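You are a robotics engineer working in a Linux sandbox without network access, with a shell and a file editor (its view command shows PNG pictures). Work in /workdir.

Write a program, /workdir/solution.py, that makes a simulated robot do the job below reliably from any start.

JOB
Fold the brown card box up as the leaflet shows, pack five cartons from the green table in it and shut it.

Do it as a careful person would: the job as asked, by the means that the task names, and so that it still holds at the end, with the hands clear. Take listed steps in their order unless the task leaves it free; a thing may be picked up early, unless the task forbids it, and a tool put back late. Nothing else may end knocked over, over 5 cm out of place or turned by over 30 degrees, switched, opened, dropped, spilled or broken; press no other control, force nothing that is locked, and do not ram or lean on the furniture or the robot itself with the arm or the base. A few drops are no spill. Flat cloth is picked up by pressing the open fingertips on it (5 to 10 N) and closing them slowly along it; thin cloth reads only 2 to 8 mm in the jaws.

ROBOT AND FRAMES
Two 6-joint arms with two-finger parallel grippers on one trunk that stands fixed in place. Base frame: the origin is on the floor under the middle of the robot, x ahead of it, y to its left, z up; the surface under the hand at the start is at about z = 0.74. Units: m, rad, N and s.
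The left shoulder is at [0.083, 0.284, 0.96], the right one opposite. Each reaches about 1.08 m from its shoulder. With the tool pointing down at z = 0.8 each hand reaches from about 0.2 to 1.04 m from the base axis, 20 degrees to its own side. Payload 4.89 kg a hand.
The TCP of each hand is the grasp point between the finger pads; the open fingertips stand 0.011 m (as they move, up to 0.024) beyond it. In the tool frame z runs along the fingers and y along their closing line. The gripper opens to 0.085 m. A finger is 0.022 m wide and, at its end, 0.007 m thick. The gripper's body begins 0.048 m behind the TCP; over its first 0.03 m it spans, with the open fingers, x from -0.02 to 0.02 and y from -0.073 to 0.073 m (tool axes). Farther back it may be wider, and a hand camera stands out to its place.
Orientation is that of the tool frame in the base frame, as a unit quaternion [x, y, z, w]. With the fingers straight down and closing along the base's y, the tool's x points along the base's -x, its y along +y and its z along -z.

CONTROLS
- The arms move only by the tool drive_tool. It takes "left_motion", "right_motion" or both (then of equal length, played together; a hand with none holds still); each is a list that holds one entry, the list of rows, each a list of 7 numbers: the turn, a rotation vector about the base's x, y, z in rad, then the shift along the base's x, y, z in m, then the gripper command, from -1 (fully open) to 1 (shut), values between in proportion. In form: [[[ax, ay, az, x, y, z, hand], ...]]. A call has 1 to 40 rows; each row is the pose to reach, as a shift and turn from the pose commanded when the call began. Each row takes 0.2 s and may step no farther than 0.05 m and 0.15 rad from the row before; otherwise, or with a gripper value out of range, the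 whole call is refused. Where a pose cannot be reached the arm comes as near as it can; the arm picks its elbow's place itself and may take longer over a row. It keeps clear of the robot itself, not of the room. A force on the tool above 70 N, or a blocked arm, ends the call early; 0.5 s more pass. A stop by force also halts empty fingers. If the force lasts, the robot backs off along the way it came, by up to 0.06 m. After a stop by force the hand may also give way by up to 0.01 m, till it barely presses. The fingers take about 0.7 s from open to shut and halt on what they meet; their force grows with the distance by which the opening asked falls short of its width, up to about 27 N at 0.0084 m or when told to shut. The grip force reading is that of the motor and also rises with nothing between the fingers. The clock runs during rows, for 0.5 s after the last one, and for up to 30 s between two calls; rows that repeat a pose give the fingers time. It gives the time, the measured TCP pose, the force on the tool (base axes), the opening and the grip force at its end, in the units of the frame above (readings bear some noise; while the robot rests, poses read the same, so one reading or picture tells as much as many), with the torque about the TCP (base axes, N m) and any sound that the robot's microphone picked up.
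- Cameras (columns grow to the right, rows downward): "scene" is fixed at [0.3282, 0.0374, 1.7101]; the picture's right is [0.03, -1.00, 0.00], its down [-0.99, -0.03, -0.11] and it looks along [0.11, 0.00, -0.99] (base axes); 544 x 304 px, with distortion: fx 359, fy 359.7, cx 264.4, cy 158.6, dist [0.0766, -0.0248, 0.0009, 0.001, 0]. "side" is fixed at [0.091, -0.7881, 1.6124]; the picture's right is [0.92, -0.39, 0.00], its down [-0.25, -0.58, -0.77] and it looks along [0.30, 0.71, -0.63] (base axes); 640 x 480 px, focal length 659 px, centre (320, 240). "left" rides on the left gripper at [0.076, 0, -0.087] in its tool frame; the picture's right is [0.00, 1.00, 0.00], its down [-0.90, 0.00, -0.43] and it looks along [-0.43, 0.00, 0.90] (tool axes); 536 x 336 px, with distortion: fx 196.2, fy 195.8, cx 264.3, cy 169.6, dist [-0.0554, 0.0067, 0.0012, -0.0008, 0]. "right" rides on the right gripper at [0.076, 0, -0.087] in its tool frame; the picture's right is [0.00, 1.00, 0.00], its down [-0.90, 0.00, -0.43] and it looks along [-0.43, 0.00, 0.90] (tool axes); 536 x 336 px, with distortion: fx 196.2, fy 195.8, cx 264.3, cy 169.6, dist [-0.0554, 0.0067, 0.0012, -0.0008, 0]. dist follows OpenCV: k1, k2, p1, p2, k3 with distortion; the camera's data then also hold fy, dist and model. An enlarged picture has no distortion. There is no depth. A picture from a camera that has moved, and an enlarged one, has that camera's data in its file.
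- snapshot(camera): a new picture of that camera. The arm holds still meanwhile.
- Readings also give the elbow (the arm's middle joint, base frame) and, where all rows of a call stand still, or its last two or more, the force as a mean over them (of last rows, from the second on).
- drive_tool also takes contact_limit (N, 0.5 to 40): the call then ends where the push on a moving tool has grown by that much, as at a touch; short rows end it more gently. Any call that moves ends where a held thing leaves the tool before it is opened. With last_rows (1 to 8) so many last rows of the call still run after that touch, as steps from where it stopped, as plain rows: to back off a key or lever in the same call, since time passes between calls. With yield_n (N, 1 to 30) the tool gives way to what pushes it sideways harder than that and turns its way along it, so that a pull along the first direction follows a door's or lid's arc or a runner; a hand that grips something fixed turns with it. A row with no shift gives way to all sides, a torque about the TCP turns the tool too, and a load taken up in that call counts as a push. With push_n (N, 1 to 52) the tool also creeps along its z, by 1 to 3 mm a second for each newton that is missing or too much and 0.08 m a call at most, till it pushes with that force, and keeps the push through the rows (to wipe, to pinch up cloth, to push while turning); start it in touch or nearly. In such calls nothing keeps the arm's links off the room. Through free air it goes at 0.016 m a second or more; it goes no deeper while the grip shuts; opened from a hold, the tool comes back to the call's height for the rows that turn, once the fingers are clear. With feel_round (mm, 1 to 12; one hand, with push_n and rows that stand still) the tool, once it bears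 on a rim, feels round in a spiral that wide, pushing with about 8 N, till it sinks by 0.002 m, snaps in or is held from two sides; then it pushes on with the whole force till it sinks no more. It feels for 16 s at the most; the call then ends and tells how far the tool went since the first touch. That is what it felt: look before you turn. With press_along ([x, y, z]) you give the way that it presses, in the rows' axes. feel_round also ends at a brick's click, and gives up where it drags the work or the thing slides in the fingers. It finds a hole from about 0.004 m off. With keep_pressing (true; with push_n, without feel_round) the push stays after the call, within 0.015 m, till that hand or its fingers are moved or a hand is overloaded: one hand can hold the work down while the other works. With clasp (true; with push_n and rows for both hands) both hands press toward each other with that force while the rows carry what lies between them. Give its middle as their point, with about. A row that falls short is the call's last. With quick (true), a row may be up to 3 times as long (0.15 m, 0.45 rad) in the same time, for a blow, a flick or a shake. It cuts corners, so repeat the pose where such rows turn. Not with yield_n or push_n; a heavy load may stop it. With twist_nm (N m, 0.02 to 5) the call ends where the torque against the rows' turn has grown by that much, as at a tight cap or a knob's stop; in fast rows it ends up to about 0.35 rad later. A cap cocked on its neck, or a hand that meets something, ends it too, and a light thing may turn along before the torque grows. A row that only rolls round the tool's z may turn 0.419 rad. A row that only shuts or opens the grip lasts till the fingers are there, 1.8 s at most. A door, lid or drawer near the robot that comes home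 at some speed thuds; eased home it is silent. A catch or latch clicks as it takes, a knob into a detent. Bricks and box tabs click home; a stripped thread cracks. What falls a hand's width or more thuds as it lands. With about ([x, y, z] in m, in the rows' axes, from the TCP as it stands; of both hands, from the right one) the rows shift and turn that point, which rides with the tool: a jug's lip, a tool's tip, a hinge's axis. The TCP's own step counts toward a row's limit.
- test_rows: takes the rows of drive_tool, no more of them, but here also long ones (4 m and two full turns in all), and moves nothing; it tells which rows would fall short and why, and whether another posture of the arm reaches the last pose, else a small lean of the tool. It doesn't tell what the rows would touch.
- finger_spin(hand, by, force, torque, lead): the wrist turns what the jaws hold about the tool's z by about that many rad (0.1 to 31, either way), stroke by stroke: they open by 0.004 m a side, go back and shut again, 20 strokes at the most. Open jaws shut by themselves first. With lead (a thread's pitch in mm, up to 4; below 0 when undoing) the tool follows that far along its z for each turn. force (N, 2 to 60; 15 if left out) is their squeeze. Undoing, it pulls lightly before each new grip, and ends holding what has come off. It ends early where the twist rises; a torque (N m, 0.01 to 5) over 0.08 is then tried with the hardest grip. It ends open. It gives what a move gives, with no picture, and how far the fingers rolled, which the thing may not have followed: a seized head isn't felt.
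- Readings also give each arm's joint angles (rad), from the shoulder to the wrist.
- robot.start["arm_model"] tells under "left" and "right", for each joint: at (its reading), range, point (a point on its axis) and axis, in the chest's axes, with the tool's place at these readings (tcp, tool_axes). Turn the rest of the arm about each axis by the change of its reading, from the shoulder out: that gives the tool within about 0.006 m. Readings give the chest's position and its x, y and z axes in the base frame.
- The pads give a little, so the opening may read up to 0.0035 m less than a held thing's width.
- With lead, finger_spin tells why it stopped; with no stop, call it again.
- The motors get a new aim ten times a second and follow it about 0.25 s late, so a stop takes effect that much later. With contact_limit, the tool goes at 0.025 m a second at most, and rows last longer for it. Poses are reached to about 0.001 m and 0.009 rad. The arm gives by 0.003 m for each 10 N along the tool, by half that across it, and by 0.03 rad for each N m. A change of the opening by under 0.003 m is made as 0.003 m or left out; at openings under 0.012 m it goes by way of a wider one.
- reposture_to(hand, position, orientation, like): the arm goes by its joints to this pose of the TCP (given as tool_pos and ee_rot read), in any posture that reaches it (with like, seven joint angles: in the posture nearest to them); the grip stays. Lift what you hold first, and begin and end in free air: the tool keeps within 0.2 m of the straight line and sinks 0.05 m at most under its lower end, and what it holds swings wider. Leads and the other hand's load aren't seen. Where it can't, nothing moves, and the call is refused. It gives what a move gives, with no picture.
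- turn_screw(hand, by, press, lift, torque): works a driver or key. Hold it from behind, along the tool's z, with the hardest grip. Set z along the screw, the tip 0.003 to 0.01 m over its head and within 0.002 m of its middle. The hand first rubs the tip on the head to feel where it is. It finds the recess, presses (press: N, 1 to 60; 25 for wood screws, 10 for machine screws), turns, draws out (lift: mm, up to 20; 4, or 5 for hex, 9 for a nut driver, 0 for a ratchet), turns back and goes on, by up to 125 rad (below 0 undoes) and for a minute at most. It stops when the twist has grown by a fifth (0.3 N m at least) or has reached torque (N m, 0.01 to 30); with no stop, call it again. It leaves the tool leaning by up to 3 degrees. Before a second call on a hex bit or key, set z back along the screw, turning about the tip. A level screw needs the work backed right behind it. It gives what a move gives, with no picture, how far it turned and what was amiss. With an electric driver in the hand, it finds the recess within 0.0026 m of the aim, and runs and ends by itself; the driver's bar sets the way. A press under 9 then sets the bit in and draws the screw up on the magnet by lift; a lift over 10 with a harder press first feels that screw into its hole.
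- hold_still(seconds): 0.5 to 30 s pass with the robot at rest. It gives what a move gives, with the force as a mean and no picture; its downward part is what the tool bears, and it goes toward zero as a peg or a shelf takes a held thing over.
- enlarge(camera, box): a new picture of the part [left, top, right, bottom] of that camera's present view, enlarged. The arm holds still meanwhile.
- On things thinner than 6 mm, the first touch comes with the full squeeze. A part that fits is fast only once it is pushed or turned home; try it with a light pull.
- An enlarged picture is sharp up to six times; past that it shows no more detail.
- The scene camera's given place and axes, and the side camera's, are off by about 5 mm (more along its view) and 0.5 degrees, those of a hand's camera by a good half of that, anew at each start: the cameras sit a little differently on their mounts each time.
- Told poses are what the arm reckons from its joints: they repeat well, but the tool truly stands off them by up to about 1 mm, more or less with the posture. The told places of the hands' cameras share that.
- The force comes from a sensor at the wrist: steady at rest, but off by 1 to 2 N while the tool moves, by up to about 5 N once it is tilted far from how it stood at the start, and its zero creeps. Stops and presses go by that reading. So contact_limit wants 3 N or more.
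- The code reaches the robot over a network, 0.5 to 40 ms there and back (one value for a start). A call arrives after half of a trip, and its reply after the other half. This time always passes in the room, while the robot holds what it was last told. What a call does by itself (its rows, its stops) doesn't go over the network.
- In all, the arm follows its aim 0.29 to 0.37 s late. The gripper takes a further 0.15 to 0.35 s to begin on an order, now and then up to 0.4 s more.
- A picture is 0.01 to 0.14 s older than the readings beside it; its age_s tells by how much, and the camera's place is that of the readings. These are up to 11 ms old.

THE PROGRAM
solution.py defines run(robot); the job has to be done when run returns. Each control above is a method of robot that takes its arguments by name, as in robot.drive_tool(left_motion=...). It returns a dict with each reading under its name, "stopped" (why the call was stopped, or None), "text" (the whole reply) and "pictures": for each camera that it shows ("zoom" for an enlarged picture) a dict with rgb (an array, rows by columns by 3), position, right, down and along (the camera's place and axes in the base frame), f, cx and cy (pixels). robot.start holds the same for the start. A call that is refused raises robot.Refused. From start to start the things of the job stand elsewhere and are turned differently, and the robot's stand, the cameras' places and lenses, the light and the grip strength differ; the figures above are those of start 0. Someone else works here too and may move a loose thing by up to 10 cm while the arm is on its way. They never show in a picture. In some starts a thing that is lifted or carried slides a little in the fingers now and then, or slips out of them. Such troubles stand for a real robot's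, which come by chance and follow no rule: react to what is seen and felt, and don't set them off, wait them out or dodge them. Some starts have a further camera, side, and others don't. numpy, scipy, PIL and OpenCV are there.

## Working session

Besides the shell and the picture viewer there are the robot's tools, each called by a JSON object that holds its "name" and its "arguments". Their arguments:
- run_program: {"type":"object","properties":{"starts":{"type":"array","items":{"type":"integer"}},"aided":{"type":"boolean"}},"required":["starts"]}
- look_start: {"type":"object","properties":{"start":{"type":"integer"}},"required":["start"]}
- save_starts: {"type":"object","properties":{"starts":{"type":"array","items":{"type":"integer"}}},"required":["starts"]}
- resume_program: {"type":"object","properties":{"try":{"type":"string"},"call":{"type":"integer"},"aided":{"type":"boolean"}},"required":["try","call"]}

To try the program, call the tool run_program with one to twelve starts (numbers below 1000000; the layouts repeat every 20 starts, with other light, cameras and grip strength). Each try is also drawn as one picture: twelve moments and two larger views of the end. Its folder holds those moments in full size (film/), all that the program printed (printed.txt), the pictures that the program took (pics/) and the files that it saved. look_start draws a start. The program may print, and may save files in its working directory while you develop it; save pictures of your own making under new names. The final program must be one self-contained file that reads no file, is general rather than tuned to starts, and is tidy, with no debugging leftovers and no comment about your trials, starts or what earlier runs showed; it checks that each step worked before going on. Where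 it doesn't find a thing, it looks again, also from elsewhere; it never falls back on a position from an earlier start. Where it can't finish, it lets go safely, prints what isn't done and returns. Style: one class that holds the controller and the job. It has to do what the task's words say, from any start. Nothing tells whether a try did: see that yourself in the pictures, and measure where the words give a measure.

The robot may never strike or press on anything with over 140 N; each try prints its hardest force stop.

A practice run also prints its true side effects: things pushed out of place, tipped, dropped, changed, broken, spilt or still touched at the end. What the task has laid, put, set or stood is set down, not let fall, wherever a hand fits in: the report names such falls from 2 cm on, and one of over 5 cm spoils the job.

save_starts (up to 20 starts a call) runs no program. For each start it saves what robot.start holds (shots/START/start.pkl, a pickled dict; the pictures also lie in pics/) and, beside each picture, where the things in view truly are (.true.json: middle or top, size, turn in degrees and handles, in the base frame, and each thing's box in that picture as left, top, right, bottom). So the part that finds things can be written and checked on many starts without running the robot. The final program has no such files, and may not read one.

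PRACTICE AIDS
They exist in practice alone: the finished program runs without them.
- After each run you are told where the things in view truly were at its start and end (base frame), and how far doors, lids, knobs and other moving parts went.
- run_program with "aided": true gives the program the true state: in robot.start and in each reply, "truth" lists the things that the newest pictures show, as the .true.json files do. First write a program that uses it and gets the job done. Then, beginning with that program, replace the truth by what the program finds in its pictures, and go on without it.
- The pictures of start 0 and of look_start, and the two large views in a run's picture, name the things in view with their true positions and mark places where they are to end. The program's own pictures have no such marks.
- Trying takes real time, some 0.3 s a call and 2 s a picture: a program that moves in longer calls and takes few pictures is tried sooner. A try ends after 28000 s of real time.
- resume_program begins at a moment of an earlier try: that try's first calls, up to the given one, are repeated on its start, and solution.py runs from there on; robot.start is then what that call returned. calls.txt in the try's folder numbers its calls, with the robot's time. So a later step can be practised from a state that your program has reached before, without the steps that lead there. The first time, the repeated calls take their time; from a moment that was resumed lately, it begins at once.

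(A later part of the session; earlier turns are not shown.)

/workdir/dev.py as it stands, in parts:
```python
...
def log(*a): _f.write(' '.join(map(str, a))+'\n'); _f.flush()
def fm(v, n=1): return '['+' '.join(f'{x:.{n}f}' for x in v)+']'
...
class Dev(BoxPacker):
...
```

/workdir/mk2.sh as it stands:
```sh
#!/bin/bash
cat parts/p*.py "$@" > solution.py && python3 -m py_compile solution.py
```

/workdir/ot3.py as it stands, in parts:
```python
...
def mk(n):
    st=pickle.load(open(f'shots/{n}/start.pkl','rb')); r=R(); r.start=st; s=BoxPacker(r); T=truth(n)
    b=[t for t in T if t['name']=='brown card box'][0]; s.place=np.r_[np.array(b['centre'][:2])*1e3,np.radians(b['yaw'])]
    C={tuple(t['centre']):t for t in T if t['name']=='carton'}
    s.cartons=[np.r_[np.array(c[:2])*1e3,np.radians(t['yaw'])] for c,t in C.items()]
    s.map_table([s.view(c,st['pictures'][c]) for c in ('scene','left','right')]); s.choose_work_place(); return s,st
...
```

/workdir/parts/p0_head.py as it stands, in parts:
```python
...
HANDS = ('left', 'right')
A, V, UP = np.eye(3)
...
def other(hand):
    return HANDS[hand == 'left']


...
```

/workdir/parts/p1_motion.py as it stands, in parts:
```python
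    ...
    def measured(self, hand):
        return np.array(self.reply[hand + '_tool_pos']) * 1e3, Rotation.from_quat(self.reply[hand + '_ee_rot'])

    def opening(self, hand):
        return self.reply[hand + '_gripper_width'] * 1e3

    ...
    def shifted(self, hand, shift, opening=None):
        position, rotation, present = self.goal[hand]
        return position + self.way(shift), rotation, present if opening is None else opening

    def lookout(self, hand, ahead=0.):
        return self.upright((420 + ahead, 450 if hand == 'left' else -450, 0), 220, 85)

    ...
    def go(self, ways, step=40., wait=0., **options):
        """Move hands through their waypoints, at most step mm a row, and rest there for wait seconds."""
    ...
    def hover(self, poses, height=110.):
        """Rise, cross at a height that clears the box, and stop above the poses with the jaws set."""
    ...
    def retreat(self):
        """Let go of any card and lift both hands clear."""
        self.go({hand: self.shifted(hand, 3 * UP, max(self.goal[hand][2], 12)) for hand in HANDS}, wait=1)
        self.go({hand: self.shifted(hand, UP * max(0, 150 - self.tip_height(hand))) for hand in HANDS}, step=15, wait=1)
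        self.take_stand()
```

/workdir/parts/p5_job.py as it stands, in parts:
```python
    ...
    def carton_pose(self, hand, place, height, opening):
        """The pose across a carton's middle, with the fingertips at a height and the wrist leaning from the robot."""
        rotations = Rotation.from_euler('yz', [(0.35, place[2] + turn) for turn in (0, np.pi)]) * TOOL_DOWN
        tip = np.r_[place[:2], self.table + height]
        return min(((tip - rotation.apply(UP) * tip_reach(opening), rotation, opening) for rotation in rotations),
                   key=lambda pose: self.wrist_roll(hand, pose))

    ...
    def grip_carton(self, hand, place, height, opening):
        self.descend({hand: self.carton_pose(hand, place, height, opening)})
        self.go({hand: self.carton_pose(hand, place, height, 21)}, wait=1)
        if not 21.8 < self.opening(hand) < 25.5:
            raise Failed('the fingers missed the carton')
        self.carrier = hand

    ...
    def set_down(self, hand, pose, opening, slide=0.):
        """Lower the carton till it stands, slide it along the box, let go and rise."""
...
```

View /workdir/m1.png

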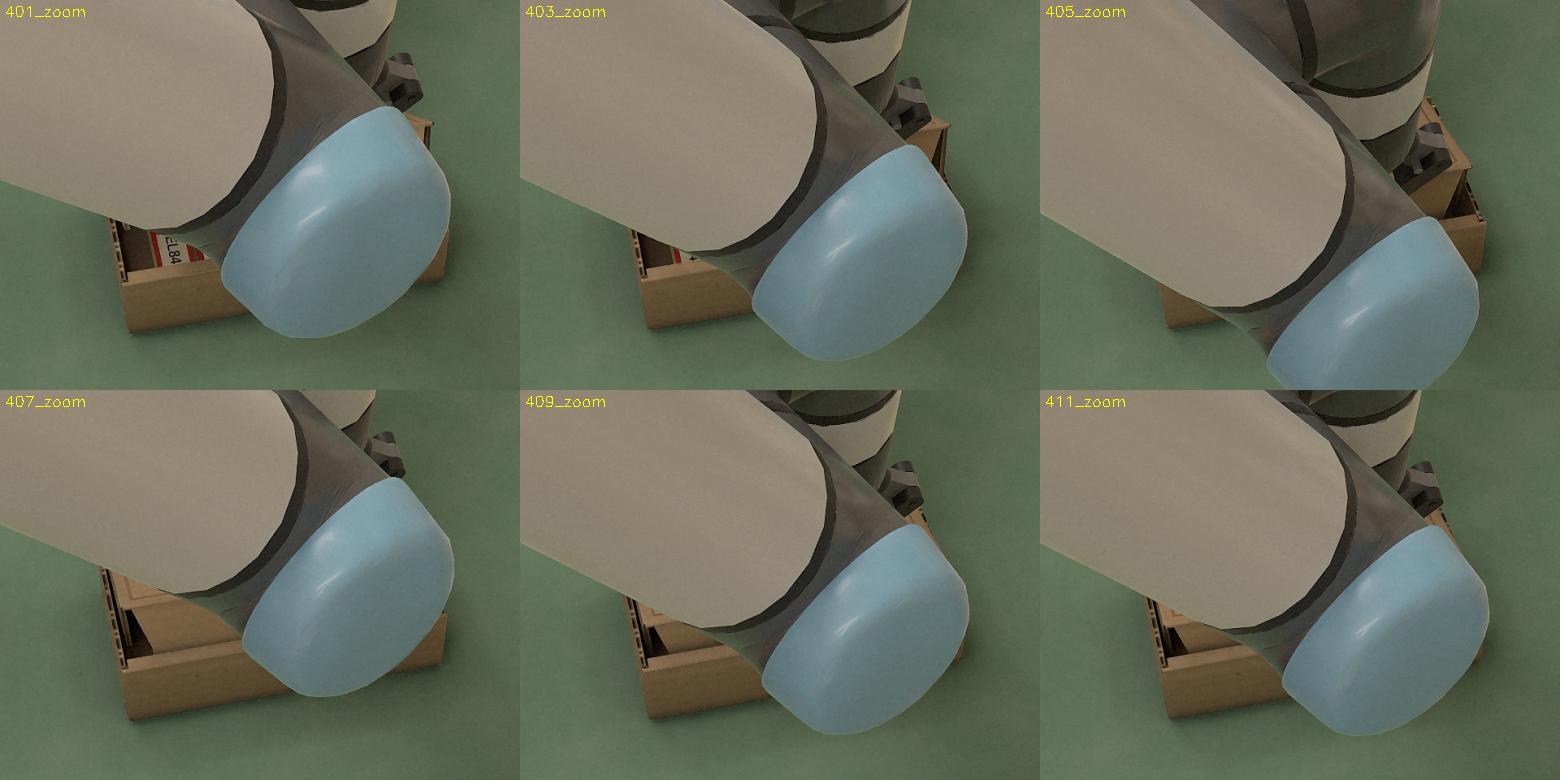

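```bash
cd /workdir && cat > x2.py <<'E'
def run(robot):
    s = Dev(robot); s.verbose = False
    def things(cam='scene'):
        r = s.robot.snapshot(camera=cam); return r['truth']
    def show(T): return ' '.join((t['name'][:3]+fm([*np.array(t['centre'])*1e3, t['yaw'], t.get('tilt') or 0], 0)) for t in T if t['name'] in ('carton', 'brown card box'))
    log('start', show(robot.start['truth']))
    s.hover({h: s.lookout(h) for h in HANDS}); T = things(); log('look ', show(T))
    for t in [t for t in T if t['name'] == 'carton']:
        place = np.r_[np.array(t['centre'][:2])*1e3, np.radians(t['yaw'])]
        hand = 'left' if place[1] > 0 else 'right'
        try:
            s.hover({hand: s.carton_pose(hand, place, 70, 46), other(hand): s.lookout(other(hand))})
            s.go({hand: s.carton_pose(hand, place, 70, 46)})
            def near():
                u = min([u for u in things(hand) if u['name'] == 'carton'], key=lambda u: np.linalg.norm(np.array(u['centre'])*1e3-s.measured(hand)[0])); return u
            u = near(); p2 = np.r_[np.array(u['centre'][:2])*1e3, np.radians(u['yaw'])]
            if np.linalg.norm((p2-place)[:2]) > 3: log('MOVED', fm(place), fm(p2)); place = p2; s.hover({hand: s.carton_pose(hand, place, 70, 46)}, 70)
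            s.grip_carton(hand, place, 10, 46); t0 = s.reply['time_s']
            mid = np.r_[480, 0, np.pi/2]
            s.go({hand: [s.shifted(hand, 56*UP), s.carton_pose(hand, mid, 66, 21)]}, step=25, wait=0.4)
            u = near(); log('  held', fm(np.array(u['centre'])*1e3-[480, 0, 740+67.5]), u['yaw'], u.get('tilt'), f'w {s.opening(hand):.1f} dt {s.reply["time_s"]-t0:.1f}')
            s.go({hand: [s.carton_pose(hand, place, 66, 21), s.carton_pose(hand, place, 22, 21)]}, step=25)
            s.set_down(hand, s.carton_pose(hand, place, 10, 21), 40)
        except Failed as f:
            log('   after', f'{s.reply["time_s"]-t0:.1f}', s.reply['text'][-400:].replace('\n', ' / ')); s.carrier = None; s.retreat(); s.hover({h: s.lookout(h) for h in HANDS}); log('   now', show(things()))
    s.hover({h: s.lookout(h) for h in HANDS}); log('end  ', show(things()))
E
./mk2.sh dev.py x2.py
```

```text
(no output)
```

{"name": "run_program", "arguments": {"starts": [41,42,43,44,45,46,47,48,49,50,51,52], "aided": true}}

```text
start 41: the program ran to its end; ended at 119 s after 59 calls; force stops 0; side effects: none; picture: runs/041_start41/film.png
truly, at the start (base frame, m): brown card box middle [0.461, 0.121, 0.741], turned -147.0 degrees; carton middle [0.588, -0.204, 0.751], turned -24.0 degrees; brown card box inside top [0.462, 0.119, 0.743], turned -147.0 degrees; carton middle [0.652, -0.13, 0.751], turned 9.0 degrees; carton middle [0.642, 0.296, 0.751], turned 22.0 degrees; carton middle [0.42, 0.339, 0.751], turned -2.0 degrees; carton middle [0.475, 0.427, 0.751], turned 33.0 degrees; brown card box lid flap middle [0.58, -0.061, 0.741], turned to 0.0 degrees (shut 90.0, open 0.0); brown card box left front ear middle [0.517, 0.253, 0.741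], turned to -0.0 degrees (shut 90.0, open 0.0); brown card box lid middle [0.543, -0.004, 0.741], turned to -0.0 degrees (shut 90.0, open 0.0); brown card box right lid wing middle [0.454, -0.065, 0.741], turned to 0.0 degrees (shut 90.0, open 0.0); brown card box back wall middle [0.504, 0.056, 0.741], turned to -0.0 degrees (shut 90.0, open 0.0); brown card box left lid wing middle [0.635, 0.053, 0.741], turned to 0.0 degrees (shut 90.0, open 0.0); brown card box left side middle [0.561, 0.186, 0.741], turned to 0.0 degrees (shut 90.0, open 0.0); brown card box right back ear middle [0.404, -0.008, 0.741], turned to 0.0 degrees (shut 90.0, open 0.0); brown card box left back ear middle [0.603, 0.122, 0.741], turned to 0.0 degrees (shut 90.0, open 0.0)
truly, at the end (base frame, m): brown card box middle [0.461, 0.121, 0.741], turned -147.0 degrees; carton middle [0.589, -0.204, 0.751], turned -24.0 degrees; brown card box inside top [0.462, 0.119, 0.743], turned -147.0 degrees; carton middle [0.652, -0.13, 0.751], turned 9.0 degrees; carton middle [0.641, 0.296, 0.751], turned 22.0 degrees; carton middle [0.42, 0.339, 0.751], turned -2.0 degrees; carton middle [0.475, 0.428, 0.751], turned 33.0 degrees; brown card box left front ear middle [0.517, 0.253, 0.741], turned to -0.0 degrees (shut 90.0, open 0.0); brown card box inner wall middle [0.391, 0.228, 0.741], turned to -0.0 degrees (shut 90.0, open 0.0); brown card box wall top middle [0.405, 0.207, 0.741], turned to -0.0 degrees (shut 90.0, open 0.0); brown card box front wall middle [0.419, 0.186, 0.741], turned to -0.0 degrees (shut 90.0, open 0.0); brown card box left side middle [0.561, 0.186, 0.741], turned to 0.0 degrees (shut 90.0, open 0.0); brown card box right front ear middle [0.318, 0.122, 0.741],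 turned to -0.0 degrees (shut 90.0, open 0.0); brown card box left back ear middle [0.603, 0.122, 0.741], turned to 0.0 degrees (shut 90.0, open 0.0); brown card box right lid wing middle [0.454, -0.065, 0.741], turned to 0.0 degrees (shut 90.0, open 0.0)
truly, parts that move: brown card box lid flap turns from 90 (shut) to 0 (open) degrees: 0 at the start, 0 to 0 on the way, 0 at the end; brown card box left front ear turns from 90 (shut) to 0 (open) degrees: -0 at the start, -0 to -0 on the way, -0 at the end; brown card box lid turns from 90 (shut) to 0 (open) degrees: -0 at the start, -0 to -0 on the way, -0 at the end; brown card box right lid wing turns from 90 (shut) to 0 (open) degrees: 0 at the start, 0 to 0 on the way, 0 at the end; brown card box back wall turns from 90 (shut) to 0 (open) degrees: -0 at the start, -0 to -0 on the way, -0 at the end; brown card box left lid wing turns from 90 (shut) to 0 (open) degrees: 0 at the start, 0 to 0 on the way, 0 at the end; brown card box left side turns from 90 (shut) to 0 (open) degrees: 0 at the start, 0 to 0 on the way, 0 at the end; brown card box right back ear turns from 90 (shut) to 0 (open) degrees: 0 at the start, 0 to 0 on the way, 0 at the end

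start 42: the program ran to its end; ended at 116 s after 59 calls; force stops 0; side effects: none; picture: runs/041_start42/film.png
truly, at the start (base frame, m): brown card box middle [0.58, 0.091, 0.741], turned 101.0 degrees; carton middle [0.584, 0.361, 0.751], turned -22.0 degrees; brown card box inside top [0.579, 0.091, 0.743], turned 101.0 degrees; carton middle [0.645, 0.285, 0.751], turned -10.0 degrees; carton middle [0.461, 0.254, 0.751], turned 3.0 degrees; carton middle [0.53, -0.158, 0.751], turned 41.0 degrees; carton middle [0.516, -0.242, 0.751], turned 20.0 degrees; brown card box left side middle [0.603, -0.026, 0.741], turned to 0.0 degrees (shut 90.0, open 0.0); brown card box left front ear middle [0.681, -0.01, 0.741], turned to -0.0 degrees (shut 90.0, open 0.0); brown card box left back ear middle [0.527, -0.04, 0.741], turned to 0.0 degrees (shut 90.0, open 0.0); brown card box left lid wing middle [0.452, -0.043, 0.741], turned to 0.0 degrees (shut 90.0, open 0.0); brown card box right front ear middle [0.636, 0.223, 0.741], turned to -0.0 degrees (shut 90.0, open 0.0); brown card box front wall middle [0.656, 0.106, 0.741], turned to -0.0 degrees (shut 90.0, open 0.0); brown card box right side middle [0.558, 0.208, 0.741], turned to 0.0 degrees (shut 90.0, open 0.0); brown card box wall top middle [0.682, 0.111, 0.741], turned to -0.0 degrees (shut 90.0, open 0.0); brown card box back wall middle [0.504, 0.077, 0.741], turned to -0.0 degrees (shut 90.0, open 0.0)
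truly, at the end (base frame, m): brown card box middle [0.58, 0.091, 0.741], turned 101.0 degrees; carton middle [0.584, 0.361, 0.751], turned -22.0 degrees; brown card box inside top [0.579, 0.091, 0.743], turned 101.0 degrees; carton middle [0.645, 0.285, 0.751], turned -10.0 degrees; carton middle [0.461, 0.254, 0.751], turned 3.0 degrees; carton middle [0.53, -0.157, 0.751], turned 41.0 degrees; carton middle [0.516, -0.242, 0.751], turned 20.0 degrees; brown card box right back ear middle [0.483, 0.194, 0.741], turned to 0.0 degrees (shut 90.0, open 0.0); brown card box right side middle [0.558, 0.208, 0.741], turned to 0.0 degrees (shut 90.0, open 0.0); brown card box right lid wing middle [0.411, 0.169, 0.741], turned to 0.0 degrees (shut 90.0, open 0.0); brown card box right front ear middle [0.636, 0.223, 0.741], turned to -0.0 degrees (shut 90.0, open 0.0); brown card box back wall middle [0.504, 0.077, 0.741], turned to -0.0 degrees (shut 90.0, open 0.0); brown card box lid middle [0.434, 0.063, 0.741], turned to -0.0 degrees (shut 90.0, open 0.0)
truly, parts that move: brown card box left side turns from 90 (shut) to 0 (open) degrees: 0 at the start, 0 to 0 on the way, 0 at the end; brown card box left front ear turns from 90 (shut) to 0 (open) degrees: -0 at the start, -0 to -0 on the way, -0 at the end; brown card box left back ear turns from 90 (shut) to 0 (open) degrees: 0 at the start, 0 to 0 on the way, 0 at the end; brown card box left lid wing turns from 90 (shut) to 0 (open) degrees: 0 at the start, 0 to 0 on the way, 0 at the end; brown card box right front ear turns from 90 (shut) to 0 (open) degrees: -0 at the start, -0 to -0 on the way, -0 at the end; brown card box front wall turns from 90 (shut) to 0 (open) degrees: -0 at the start, -0 to -0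 on the way, -0 at the end; brown card box right side turns from 90 (shut) to 0 (open) degrees: 0 at the start, 0 to 0 on the way, 0 at the end; brown card box wall top turns from 90 (shut) to 0 (open) degrees: -0 at the start, -0 to -0 on the way, -0 at the end

start 43: the program ran to its end; ended at 128 s after 59 calls; force stops 0; side effects: none; picture: runs/041_start43/film.png
truly, at the start (base frame, m): brown card box middle [0.561, -0.043, 0.741], turned 123.0 degrees; carton middle [0.771, -0.182, 0.751], turned -30.0 degrees; brown card box inside top [0.56, -0.044, 0.743], turned 123.0 degrees; carton middle [0.527, 0.287, 0.751], turned -32.0 degrees; carton middle [0.727, -0.243, 0.751], turned 1.0 degrees; carton middle [0.731, 0.142, 0.751], turned 10.0 degrees; carton middle [0.733, 0.291, 0.751], turned -20.0 degrees; brown card box right front ear middle [0.563, 0.1, 0.741], turned to -0.0 degrees (shut 90.0, open 0.0); brown card box left back ear middle [0.562, -0.184, 0.741], turned to 0.0 degrees (shut 90.0, open 0.0); brown card box inner wall middle [0.669, 0.027, 0.741], turned to 0.0 degrees (shut 90.0, open 0.0); brown card box left side middle [0.626, -0.143, 0.741], turned to 0.0 degrees (shut 90.0, open 0.0); brown card box right side middle [0.496, 0.057, 0.741], turned to 0.0 degrees (shut 90.0, open 0.0); brown card box wall top middle [0.647, 0.013, 0.741], turned to -0.0 degrees (shut 90.0, open 0.0); brown card box left lid wing middle [0.493, -0.216, 0.741], turned to 0.0 degrees (shut 90.0, open 0.0); brown card box front wall middle [0.626, -0.001, 0.741], turned to -0.0 degrees (shut 90.0, open 0.0); brown card box left front ear middle [0.693, -0.099, 0.741], turned to -0.0 degrees (shut 90.0, open 0.0)
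truly, at the end (base frame, m): brown card box middle [0.561, -0.043, 0.741], turned 123.0 degrees; carton middle [0.771, -0.182, 0.751], turned -30.0 degrees; brown card box inside top [0.56, -0.044, 0.743], turned 123.0 degrees; carton middle [0.527, 0.287, 0.751], turned -32.0 degrees; carton middle [0.726, -0.243, 0.751], turned 1.0 degrees; carton middle [0.731, 0.142, 0.751], turned 10.0 degrees; carton middle [0.733, 0.291, 0.751], turned -20.0 degrees; brown card box left lid wing middle [0.493, -0.216, 0.741], turned to 0.0 degrees (shut 90.0, open 0.0); brown card box lid flap middle [0.379, -0.161, 0.741], turned to -0.0 degrees (shut 90.0, open 0.0); brown card box left back ear middle [0.562, -0.184, 0.741], turned to 0.0 degrees (shut 90.0, open 0.0); brown card box lid middle [0.436, -0.125, 0.741], turned to -0.0 degrees (shut 90.0, open 0.0); brown card box left side middle [0.626, -0.143, 0.741], turned to 0.0 degrees (shut 90.0, open 0.0); brown card box back wall middle [0.496, -0.085, 0.741], turned to -0.0 degrees (shut 90.0, open 0.0); brown card box right front ear middle [0.563, 0.1, 0.741], turned to -0.0 degrees (shut 90.0, open 0.0)
truly, parts that move: brown card box right front ear turns from 90 (shut) to 0 (open) degrees: -0 at the start, -0 to -0 on the way, -0 at the end; brown card box left back ear turns from 90 (shut) to 0 (open) degrees: 0 at the start, 0 to 0 on the way, 0 at the end; brown card box inner wall turns from 90 (shut) to 0 (open) degrees: 0 at the start, 0 to 0 on the way, 0 at the end; brown card box left side turns from 90 (shut) to 0 (open) degrees: 0 at the start, 0 to 0 on the way, 0 at the end; brown card box right side turns from 90 (shut) to 0 (open) degrees: 0 at the start, 0 to 0 on the way, 0 at the end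; brown card box wall top turns from 90 (shut) to 0 (open) degrees: -0 at the start, -0 to -0 on the way, -0 at the end; brown card box left lid wing turns from 90 (shut) to 0 (open) degrees: 0 at the start, 0 to 0 on the way, 0 at the end; brown card box front wall turns from 90 (shut) to 0 (open) degrees: -0 at the start, -0 to -0 on the way, -0 at the end

start 44: the program ran to its end; ended at 121 s after 59 calls; force stops 0; side effects: none; picture: runs/041_start44/film.png
truly, at the start (base frame, m): brown card box middle [0.484, -0.01, 0.741], turned -101.0 degrees; carton middle [0.623, 0.17, 0.751], turned 37.0 degrees; brown card box inside top [0.485, -0.01, 0.743], turned -101.0 degrees; carton middle [0.528, -0.375, 0.751], turned -9.0 degrees; carton middle [0.431, 0.221, 0.751], turned -24.0 degrees; carton middle [0.664, 0.262, 0.751], turned 26.0 degrees; carton middle [0.543, -0.221, 0.751], turned -4.0 degrees; brown card box left side middle [0.507, 0.107, 0.741], turned to 0.0 degrees (shut 90.0, open 0.0); brown card box left front ear middle [0.429, 0.122, 0.741], turned to -0.0 degrees (shut 90.0, open 0.0); brown card box left back ear middle [0.582, 0.091, 0.741], turned to 0.0 degrees (shut 90.0, open 0.0); brown card box right lid wing middle [0.611, -0.146, 0.741], turned to 0.0 degrees (shut 90.0, open 0.0); brown card box right back ear middle [0.535, -0.142, 0.741], turned to 0.0 degrees (shut 90.0, open 0.0); brown card box left lid wing middle [0.654, 0.066, 0.741], turned to 0.0 degrees (shut 90.0, open 0.0); brown card box front wall middle [0.408, 0.005, 0.741], turned to -0.0 degrees (shut 90.0, open 0.0); brown card box right side middle [0.46, -0.127, 0.741], turned to 0.0 degrees (shut 90.0, open 0.0); brown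 card box wall top middle [0.382, 0.01, 0.741], turned to -0.0 degrees (shut 90.0, open 0.0)
truly, at the end (base frame, m): brown card box middle [0.484, -0.01, 0.741], turned -101.0 degrees; carton middle [0.623, 0.17, 0.751], turned 37.0 degrees; brown card box inside top [0.485, -0.01, 0.743], turned -101.0 degrees; carton middle [0.528, -0.376, 0.751], turned -9.0 degrees; carton middle [0.431, 0.221, 0.751], turned -24.0 degrees; carton middle [0.663, 0.262, 0.751], turned 26.0 degrees; carton middle [0.543, -0.221, 0.751], turned -4.0 degrees; brown card box right side middle [0.46, -0.127, 0.741], turned to 0.0 degrees (shut 90.0, open 0.0); brown card box left front ear middle [0.429, 0.122, 0.741], turned to -0.0 degrees (shut 90.0, open 0.0); brown card box right back ear middle [0.535, -0.142, 0.741], turned to 0.0 degrees (shut 90.0, open 0.0); brown card box right front ear middle [0.382, -0.111, 0.741], turned to -0.0 degrees (shut 90.0, open 0.0); brown card box left side middle [0.507, 0.107, 0.741], turned to 0.0 degrees (shut 90.0, open 0.0); brown card box right lid wing middle [0.611, -0.146, 0.741], turned to 0.0 degrees (shut 90.0, open 0.0)
truly, parts that move: brown card box left side turns from 90 (shut) to 0 (open) degrees: 0 at the start, 0 to 0 on the way, 0 at the end; brown card box left front ear turns from 90 (shut) to 0 (open) degrees: -0 at the start, -0 to -0 on the way, -0 at the end; brown card box left back ear turns from 90 (shut) to 0 (open) degrees: 0 at the start, 0 to 0 on the way, 0 at the end; brown card box right lid wing turns from 90 (shut) to 0 (open) degrees: 0 at the start, 0 to 0 on the way, 0 at the end; brown card box right back ear turns from 90 (shut) to 0 (open) degrees: 0 at the start, 0 to 0 on the way, 0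 at the end; brown card box left lid wing turns from 90 (shut) to 0 (open) degrees: 0 at the start, 0 to 0 on the way, 0 at the end; brown card box front wall turns from 90 (shut) to 0 (open) degrees: -0 at the start, -0 to -0 on the way, -0 at the end; brown card box right side turns from 90 (shut) to 0 (open) degrees: 0 at the start, 0 to 0 on the way, 0 at the end

start 45: the program ran to its end; ended at 123 s after 59 calls; force stops 0; side effects: none; picture: runs/041_start45/film.png
truly, at the start (base frame, m): brown card box middle [0.537, 0.034, 0.741], turned 97.0 degrees; carton middle [0.69, 0.302, 0.751], turned 21.0 degrees; brown card box inside top [0.535, 0.034, 0.743], turned 97.0 degrees; carton middle [0.483, 0.263, 0.751], turned 4.0 degrees; carton middle [0.492, -0.176, 0.751], turned 2.0 degrees; carton middle [0.703, 0.166, 0.751], turned -26.0 degrees; carton middle [0.658, -0.165, 0.751], turned 3.0 degrees; brown card box right side middle [0.523, 0.152, 0.741], turned to 0.0 degrees (shut 90.0, open 0.0); brown card box right front ear middle [0.602, 0.162, 0.741], turned to -0.0 degrees (shut 90.0, open 0.0); brown card box left side middle [0.551, -0.084, 0.741], turned to 0.0 degrees (shut 90.0, open 0.0); brown card box right back ear middle [0.447, 0.143, 0.741], turned to 0.0 degrees (shut 90.0, open 0.0); brown card box left back ear middle [0.475, -0.093, 0.741], turned to 0.0 degrees (shut 90.0, open 0.0); brown card box left front ear middle [0.63, -0.075, 0.741], turned to -0.0 degrees (shut 90.0, open 0.0); brown card box left lid wing middle [0.399, -0.091, 0.741], turned to 0.0 degrees (shut 90.0, open 0.0); brown card box right lid wing middle [0.373, 0.124, 0.741], turned to 0.0 degrees (shut 90.0, open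 0.0); brown card box back wall middle [0.46, 0.025, 0.741], turned to -0.0 degrees (shut 90.0, open 0.0)
truly, at the end (base frame, m): brown card box middle [0.537, 0.034, 0.741], turned 97.0 degrees; carton middle [0.69, 0.302, 0.751], turned 21.0 degrees; brown card box inside top [0.535, 0.034, 0.743], turned 97.0 degrees; carton middle [0.483, 0.263, 0.751], turned 4.0 degrees; carton middle [0.492, -0.176, 0.751], turned 2.0 degrees; carton middle [0.703, 0.166, 0.751], turned -26.0 degrees; carton middle [0.658, -0.166, 0.751], turned 3.0 degrees; brown card box right back ear middle [0.447, 0.143, 0.741], turned to 0.0 degrees (shut 90.0, open 0.0); brown card box right side middle [0.523, 0.152, 0.741], turned to 0.0 degrees (shut 90.0, open 0.0); brown card box right lid wing middle [0.373, 0.124, 0.741], turned to 0.0 degrees (shut 90.0, open 0.0); brown card box right front ear middle [0.602, 0.162, 0.741], turned to -0.0 degrees (shut 90.0, open 0.0); brown card box left lid wing middle [0.399, -0.091, 0.741], turned to 0.0 degrees (shut 90.0, open 0.0); brown card box left back ear middle [0.475, -0.093, 0.741], turned to 0.0 degrees (shut 90.0, open 0.0)
truly, parts that move: brown card box right side turns from 90 (shut) to 0 (open) degrees: 0 at the start, 0 to 0 on the way, 0 at the end; brown card box right front ear turns from 90 (shut) to 0 (open) degrees: -0 at the start, -0 to -0 on the way, -0 at the end; brown card box left side turns from 90 (shut) to 0 (open) degrees: 0 at the start, 0 to 0 on the way, 0 at the end; brown card box right back ear turns from 90 (shut) to 0 (open) degrees: 0 at the start, 0 to 0 on the way, 0 at the end; brown card box left back ear turns from 90 (shut) to 0 (open) degrees: 0 at the start, 0 to 0 on the way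, 0 at the end; brown card box left front ear turns from 90 (shut) to 0 (open) degrees: -0 at the start, -0 to -0 on the way, -0 at the end; brown card box left lid wing turns from 90 (shut) to 0 (open) degrees: 0 at the start, 0 to 0 on the way, 0 at the end; brown card box right lid wing turns from 90 (shut) to 0 (open) degrees: 0 at the start, 0 to 0 on the way, 0 at the end

start 46: the program ran to its end; ended at 121 s after 59 calls; force stops 0; side effects: none; picture: runs/041_start46/film.png
truly, at the start (base frame, m): brown card box middle [0.402, 0.107, 0.741], turned 132.0 degrees; carton middle [0.451, -0.236, 0.751], turned -34.0 degrees; brown card box inside top [0.401, 0.106, 0.743], turned 132.0 degrees; carton middle [0.305, 0.331, 0.751], turned 21.0 degrees; carton middle [0.44, -0.106, 0.751], turned 1.0 degrees; carton middle [0.522, 0.389, 0.751], turned -18.0 degrees; carton middle [0.552, 0.314, 0.751], turned 19.0 degrees; brown card box left back ear middle [0.425, -0.033, 0.741], turned to 0.0 degrees (shut 90.0, open 0.0); brown card box left side middle [0.482, 0.018, 0.741], turned to 0.0 degrees (shut 90.0, open 0.0); brown card box left lid wing middle [0.361, -0.075, 0.741], turned to 0.0 degrees (shut 90.0, open 0.0); brown card box left front ear middle [0.541, 0.072, 0.741], turned to -0.0 degrees (shut 90.0, open 0.0); box leaflet middle [0.779, 0.191, 0.873], turned -83.0 degrees; brown card box back wall middle [0.345, 0.056, 0.741], turned to -0.0 degrees (shut 90.0, open 0.0); brown card box inner wall middle [0.498, 0.193, 0.741], turned to -0.0 degrees (shut 90.0, open 0.0); brown card box lid middle [0.291, 0.007, 0.741], turned to -0.0 degrees (shut 90.0, open 0.0); brown card box right front ear middle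 [0.382, 0.249, 0.741], turned to -0.0 degrees (shut 90.0, open 0.0)
truly, at the end (base frame, m): brown card box middle [0.402, 0.107, 0.741], turned 132.0 degrees; carton middle [0.451, -0.235, 0.751], turned -34.0 degrees; brown card box inside top [0.401, 0.106, 0.743], turned 132.0 degrees; carton middle [0.306, 0.331, 0.751], turned 21.0 degrees; carton middle [0.44, -0.105, 0.751], turned 1.0 degrees; carton middle [0.522, 0.389, 0.751], turned -18.0 degrees; carton middle [0.552, 0.314, 0.751], turned 19.0 degrees; brown card box right front ear middle [0.382, 0.249, 0.741], turned to -0.0 degrees (shut 90.0, open 0.0); brown card box inner wall middle [0.498, 0.193, 0.741], turned to -0.0 degrees (shut 90.0, open 0.0); brown card box right side middle [0.323, 0.196, 0.741], turned to 0.0 degrees (shut 90.0, open 0.0); brown card box wall top middle [0.479, 0.176, 0.741], turned to -0.0 degrees (shut 90.0, open 0.0); brown card box front wall middle [0.46, 0.159, 0.741], turned to -0.0 degrees (shut 90.0, open 0.0); brown card box right back ear middle [0.266, 0.145, 0.741], turned to 0.0 degrees (shut 90.0, open 0.0); brown card box left lid wing middle [0.361, -0.075, 0.741], turned to 0.0 degrees (shut 90.0, open 0.0)
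truly, parts that move: brown card box left back ear turns from 90 (shut) to 0 (open) degrees: 0 at the start, 0 to 0 on the way, 0 at the end; brown card box left side turns from 90 (shut) to 0 (open) degrees: 0 at the start, 0 to 0 on the way, 0 at the end; brown card box left lid wing turns from 90 (shut) to 0 (open) degrees: 0 at the start, 0 to 0 on the way, 0 at the end; brown card box left front ear turns from 90 (shut) to 0 (open) degrees: -0 at the start, -0 to -0 on the way, -0 at the end; brown card box back wall turns from 90 (shut) to 0 (open) degrees: -0 at the start, -0 to -0 on the way, -0 at the end; brown card box inner wall turns from 90 (shut) to 0 (open) degrees: -0 at the start, -0 to -0 on the way, -0 at the end; brown card box lid turns from 90 (shut) to 0 (open) degrees: -0 at the start, -0 to -0 on the way, -0 at the end; brown card box right front ear turns from 90 (shut) to 0 (open) degrees: -0 at the start, -0 to -0 on the way, -0 at the end

start 47: the program ran to its end; ended at 115 s after 59 calls; force stops 0; side effects: none; picture: runs/041_start47/film.png
truly, at the start (base frame, m): brown card box middle [0.44, -0.005, 0.741], turned -73.0 degrees; carton middle [0.547, -0.316, 0.751], turned -30.0 degrees; brown card box inside top [0.442, -0.005, 0.743], turned -73.0 degrees; carton middle [0.503, -0.174, 0.751], turned 10.0 degrees; carton middle [0.522, 0.318, 0.751], turned -35.0 degrees; carton middle [0.585, 0.201, 0.751], turned -29.0 degrees; carton middle [0.404, 0.208, 0.751], turned -35.0 degrees; brown card box left lid wing middle [0.555, 0.142, 0.741], turned to 0.0 degrees (shut 90.0, open 0.0); brown card box right back ear middle [0.548, -0.097, 0.741], turned to 0.0 degrees (shut 90.0, open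 0.0); brown card box right side middle [0.474, -0.119, 0.741], turned to 0.0 degrees (shut 90.0, open 0.0); box leaflet middle [0.763, -0.119, 0.873], turned -101.0 degrees; brown card box left back ear middle [0.48, 0.131, 0.741], turned to 0.0 degrees (shut 90.0, open 0.0); brown card box right lid wing middle [0.617, -0.065, 0.741], turned to 0.0 degrees (shut 90.0, open 0.0); brown card box right front ear middle [0.398, -0.142, 0.741], turned to -0.0 degrees (shut 90.0, open 0.0); brown card box back wall middle [0.514, 0.017, 0.741], turned to -0.0 degrees (shut 90.0, open 0.0); brown card box left side middle [0.406, 0.109, 0.741], turned to 0.0 degrees (shut 90.0, open 0.0)
truly, at the end (base frame, m): brown card box middle [0.44, -0.005, 0.741], turned -73.0 degrees; carton middle [0.547, -0.316, 0.751], turned -30.0 degrees; brown card box inside top [0.442, -0.005, 0.743], turned -73.0 degrees; carton middle [0.502, -0.174, 0.751], turned 10.0 degrees; carton middle [0.522, 0.319, 0.751], turned -35.0 degrees; carton middle [0.585, 0.201, 0.751], turned -29.0 degrees; carton middle [0.403, 0.209, 0.751], turned -35.0 degrees; brown card box right front ear middle [0.398, -0.142, 0.741], turned to -0.0 degrees (shut 90.0, open 0.0); brown card box left back ear middle [0.48, 0.131, 0.741], turned to 0.0 degrees (shut 90.0, open 0.0); brown card box right side middle [0.474, -0.119, 0.741], turned to 0.0 degrees (shut 90.0, open 0.0); brown card box left lid wing middle [0.555, 0.142, 0.741], turned to 0.0 degrees (shut 90.0, open 0.0); brown card box left side middle [0.406, 0.109, 0.741], turned to 0.0 degrees (shut 90.0, open 0.0); brown card box right back ear middle [0.548, -0.097, 0.741], turned to 0.0 degrees (shut 90.0, open 0.0); brown card box left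 front ear middle [0.33, 0.086, 0.741], turned to -0.0 degrees (shut 90.0, open 0.0)
truly, parts that move: brown card box left lid wing turns from 90 (shut) to 0 (open) degrees: 0 at the start, 0 to 0 on the way, 0 at the end; brown card box right back ear turns from 90 (shut) to 0 (open) degrees: 0 at the start, 0 to 0 on the way, 0 at the end; brown card box right side turns from 90 (shut) to 0 (open) degrees: 0 at the start, 0 to 0 on the way, 0 at the end; brown card box left back ear turns from 90 (shut) to 0 (open) degrees: 0 at the start, 0 to 0 on the way, 0 at the end; brown card box right lid wing turns from 90 (shut) to 0 (open) degrees: 0 at the start, 0 to 0 on the way, 0 at the end; brown card box right front ear turns from 90 (shut) to 0 (open) degrees: -0 at the start, -0 to -0 on the way, -0 at the end; brown card box back wall turns from 90 (shut) to 0 (open) degrees: -0 at the start, -0 to -0 on the way, -0 at the end; brown card box left side turns from 90 (shut) to 0 (open) degrees: 0 at the start, 0 to 0 on the way, 0 at the end

start 48: the program ran to its end; ended at 120 s after 59 calls; force stops 0; side effects: none; picture: runs/041_start48/film.png
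truly, at the start (base frame, m): brown card box middle [0.507, 0.01, 0.741], turned 148.0 degrees; carton middle [0.633, -0.23, 0.751], turned 19.0 degrees; brown card box inside top [0.506, 0.008, 0.743], turned 148.0 degrees; carton middle [0.61, -0.388, 0.751], turned 32.0 degrees; carton middle [0.458, 0.203, 0.751], turned 20.0 degrees; carton middle [0.505, 0.27, 0.751], turned 3.0 degrees; carton middle [0.643, 0.177, 0.751], turned 35.0 degrees; brown card box left lid wing middle [0.52, -0.176, 0.741], turned to 0.0 degrees (shut 90.0, open 0.0); brown card box left back ear middle [0.568, -0.118, 0.741], turned to 0.0 degrees (shut 90.0, open 0.0); brown card box lid flap middle [0.394, -0.175, 0.741], turned to 0.0 degrees (shut 90.0, open 0.0); brown card box lid middle [0.429, -0.117, 0.741], turned to -0.0 degrees (shut 90.0, open 0.0); brown card box inner wall middle [0.575, 0.119, 0.741], turned to -0.0 degrees (shut 90.0, open 0.0); brown card box left side middle [0.609, -0.053, 0.741], turned to 0.0 degrees (shut 90.0, open 0.0); brown card box back wall middle [0.467, -0.056, 0.741], turned to -0.0 degrees (shut 90.0, open 0.0); box leaflet middle [0.843, -0.118, 0.873], turned -91.0 degrees; brown card box wall top middle [0.561, 0.098, 0.741], turned to -0.0 degrees (shut 90.0, open 0.0)
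truly, at the end (base frame, m): brown card box middle [0.507, 0.01, 0.741], turned 148.0 degrees; carton middle [0.633, -0.231, 0.751], turned 19.0 degrees; brown card box inside top [0.506, 0.008, 0.743], turned 148.0 degrees; carton middle [0.61, -0.389, 0.751], turned 32.0 degrees; carton middle [0.458, 0.202, 0.751], turned 20.0 degrees; carton middle [0.505, 0.27, 0.751], turned 3.0 degrees; carton middle [0.643, 0.177, 0.751], turned 35.0 degrees; brown card box lid flap middle [0.394, -0.175, 0.741], turned to 0.0 degrees (shut 90.0, open 0.0); brown card box left lid wing middle [0.52, -0.176, 0.741], turned to 0.0 degrees (shut 90.0, open 0.0); brown card box right front ear middle [0.448, 0.14, 0.741], turned to -0.0 degrees (shut 90.0, open 0.0); brown card box lid middle [0.429, -0.117, 0.741], turned to -0.0 degrees (shut 90.0, open 0.0); brown card box left back ear middle [0.568, -0.118, 0.741], turned to 0.0 degrees (shut 90.0, open 0.0); brown card box inner wall middle [0.575, 0.119, 0.741], turned to -0.0 degrees (shut 90.0, open 0.0); brown card box right side middle [0.406, 0.072, 0.741], turned to 0.0 degrees (shut 90.0, open 0.0); brown card box wall top middle [0.561, 0.098, 0.741], turned to -0.0 degrees (shut 90.0, open 0.0)
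truly, parts that move: brown card box left lid wing turns from 90 (shut) to 0 (open) degrees: 0 at the start, 0 to 0 on the way, 0 at the end; brown card box left back ear turns from 90 (shut) to 0 (open) degrees: 0 at the start, 0 to 0 on the way, 0 at the end; brown card box lid flap turns from 90 (shut) to 0 (open) degrees: 0 at the start, 0 to 0 on the way, 0 at the end; brown card box lid turns from 90 (shut) to 0 (open) degrees: -0 at the start, -0 to -0 on the way, -0 at the end; brown card box inner wall turns from 90 (shut) to 0 (open) degrees: -0 at the start, -0 to -0 on the way, -0 at the end; brown card box left side turns from 90 (shut) to 0 (open) degrees: 0 at the start, 0 to 0 on the way, 0 at the end; brown card box back wall turns from 90 (shut) to 0 (open) degrees: -0 at the start, -0 to -0 on the way, -0 at the end; brown card box wall top turns from 90 (shut) to 0 (open) degrees: -0 at the start, -0 to -0 on the way, -0 at the end

start 49: the program ran to its end; ended at 127 s after 59 calls; force stops 0; side effects: none; picture: runs/041_start49/film.png
truly, at the start (base frame, m): brown card box middle [0.399, 0.095, 0.741], turned -72.0 degrees; carton middle [0.448, -0.153, 0.751], turned -25.0 degrees; brown card box inside top [0.401, 0.096, 0.743], turned -72.0 degrees; carton middle [0.489, 0.429, 0.751], turned -15.0 degrees; carton middle [0.589, 0.282, 0.751], turned -34.0 degrees; carton middle [0.367, 0.356, 0.751], turned -9.0 degrees; carton middle [0.61, -0.066, 0.751], turned -28.0 degrees; brown card box left lid wing middle [0.51, 0.245, 0.741], turned to 0.0 degrees (shut 90.0, open 0.0); brown card box left back ear middle [0.435, 0.232, 0.741], turned to 0.0 degrees (shut 90.0, open 0.0); brown card box right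 back ear middle [0.509, 0.006, 0.741], turned to 0.0 degrees (shut 90.0, open 0.0); brown card box right lid wing middle [0.577, 0.04, 0.741], turned to 0.0 degrees (shut 90.0, open 0.0); brown card box right side middle [0.436, -0.018, 0.741], turned to 0.0 degrees (shut 90.0, open 0.0); brown card box left side middle [0.362, 0.209, 0.741], turned to 0.0 degrees (shut 90.0, open 0.0); box leaflet middle [0.805, 0.099, 0.873], turned -85.0 degrees; brown card box back wall middle [0.472, 0.119, 0.741], turned to -0.0 degrees (shut 90.0, open 0.0); brown card box lid middle [0.541, 0.142, 0.741], turned to -0.0 degrees (shut 90.0, open 0.0)
truly, at the end (base frame, m): brown card box middle [0.399, 0.095, 0.741], turned -72.0 degrees; carton middle [0.448, -0.153, 0.751], turned -25.0 degrees; brown card box inside top [0.401, 0.096, 0.743], turned -72.0 degrees; carton middle [0.489, 0.429, 0.751], turned -15.0 degrees; carton middle [0.589, 0.283, 0.751], turned -34.0 degrees; carton middle [0.367, 0.356, 0.751], turned -9.0 degrees; carton middle [0.61, -0.066, 0.751], turned -28.0 degrees; brown card box left back ear middle [0.435, 0.232, 0.741], turned to 0.0 degrees (shut 90.0, open 0.0); brown card box left lid wing middle [0.51, 0.245, 0.741], turned to 0.0 degrees (shut 90.0, open 0.0); brown card box left side middle [0.362, 0.209, 0.741], turned to 0.0 degrees (shut 90.0, open 0.0); brown card box left front ear middle [0.286, 0.184, 0.741], turned to -0.0 degrees (shut 90.0, open 0.0); brown card box lid middle [0.541, 0.142, 0.741], turned to -0.0 degrees (shut 90.0, open 0.0); brown card box back wall middle [0.472, 0.119, 0.741], turned to -0.0 degrees (shut 90.0, open 0.0); brown card box lid flap middle [0.605, 0.163, 0.741], turned to -0.0 degrees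 (shut 90.0, open 0.0)
truly, parts that move: brown card box left lid wing turns from 90 (shut) to 0 (open) degrees: 0 at the start, 0 to 0 on the way, 0 at the end; brown card box left back ear turns from 90 (shut) to 0 (open) degrees: 0 at the start, 0 to 0 on the way, 0 at the end; brown card box right back ear turns from 90 (shut) to 0 (open) degrees: 0 at the start, 0 to 0 on the way, 0 at the end; brown card box right lid wing turns from 90 (shut) to 0 (open) degrees: 0 at the start, 0 to 0 on the way, 0 at the end; brown card box right side turns from 90 (shut) to 0 (open) degrees: 0 at the start, 0 to 0 on the way, 0 at the end; brown card box left side turns from 90 (shut) to 0 (open) degrees: 0 at the start, 0 to 0 on the way, 0 at the end; brown card box back wall turns from 90 (shut) to 0 (open) degrees: -0 at the start, -0 to -0 on the way, -0 at the end; brown card box lid turns from 90 (shut) to 0 (open) degrees: -0 at the start, -0 to -0 on the way, -0 at the end

start 50: the program ran to its end; ended at 125 s after 59 calls; force stops 0; side effects: none; picture: runs/041_start50/film.png
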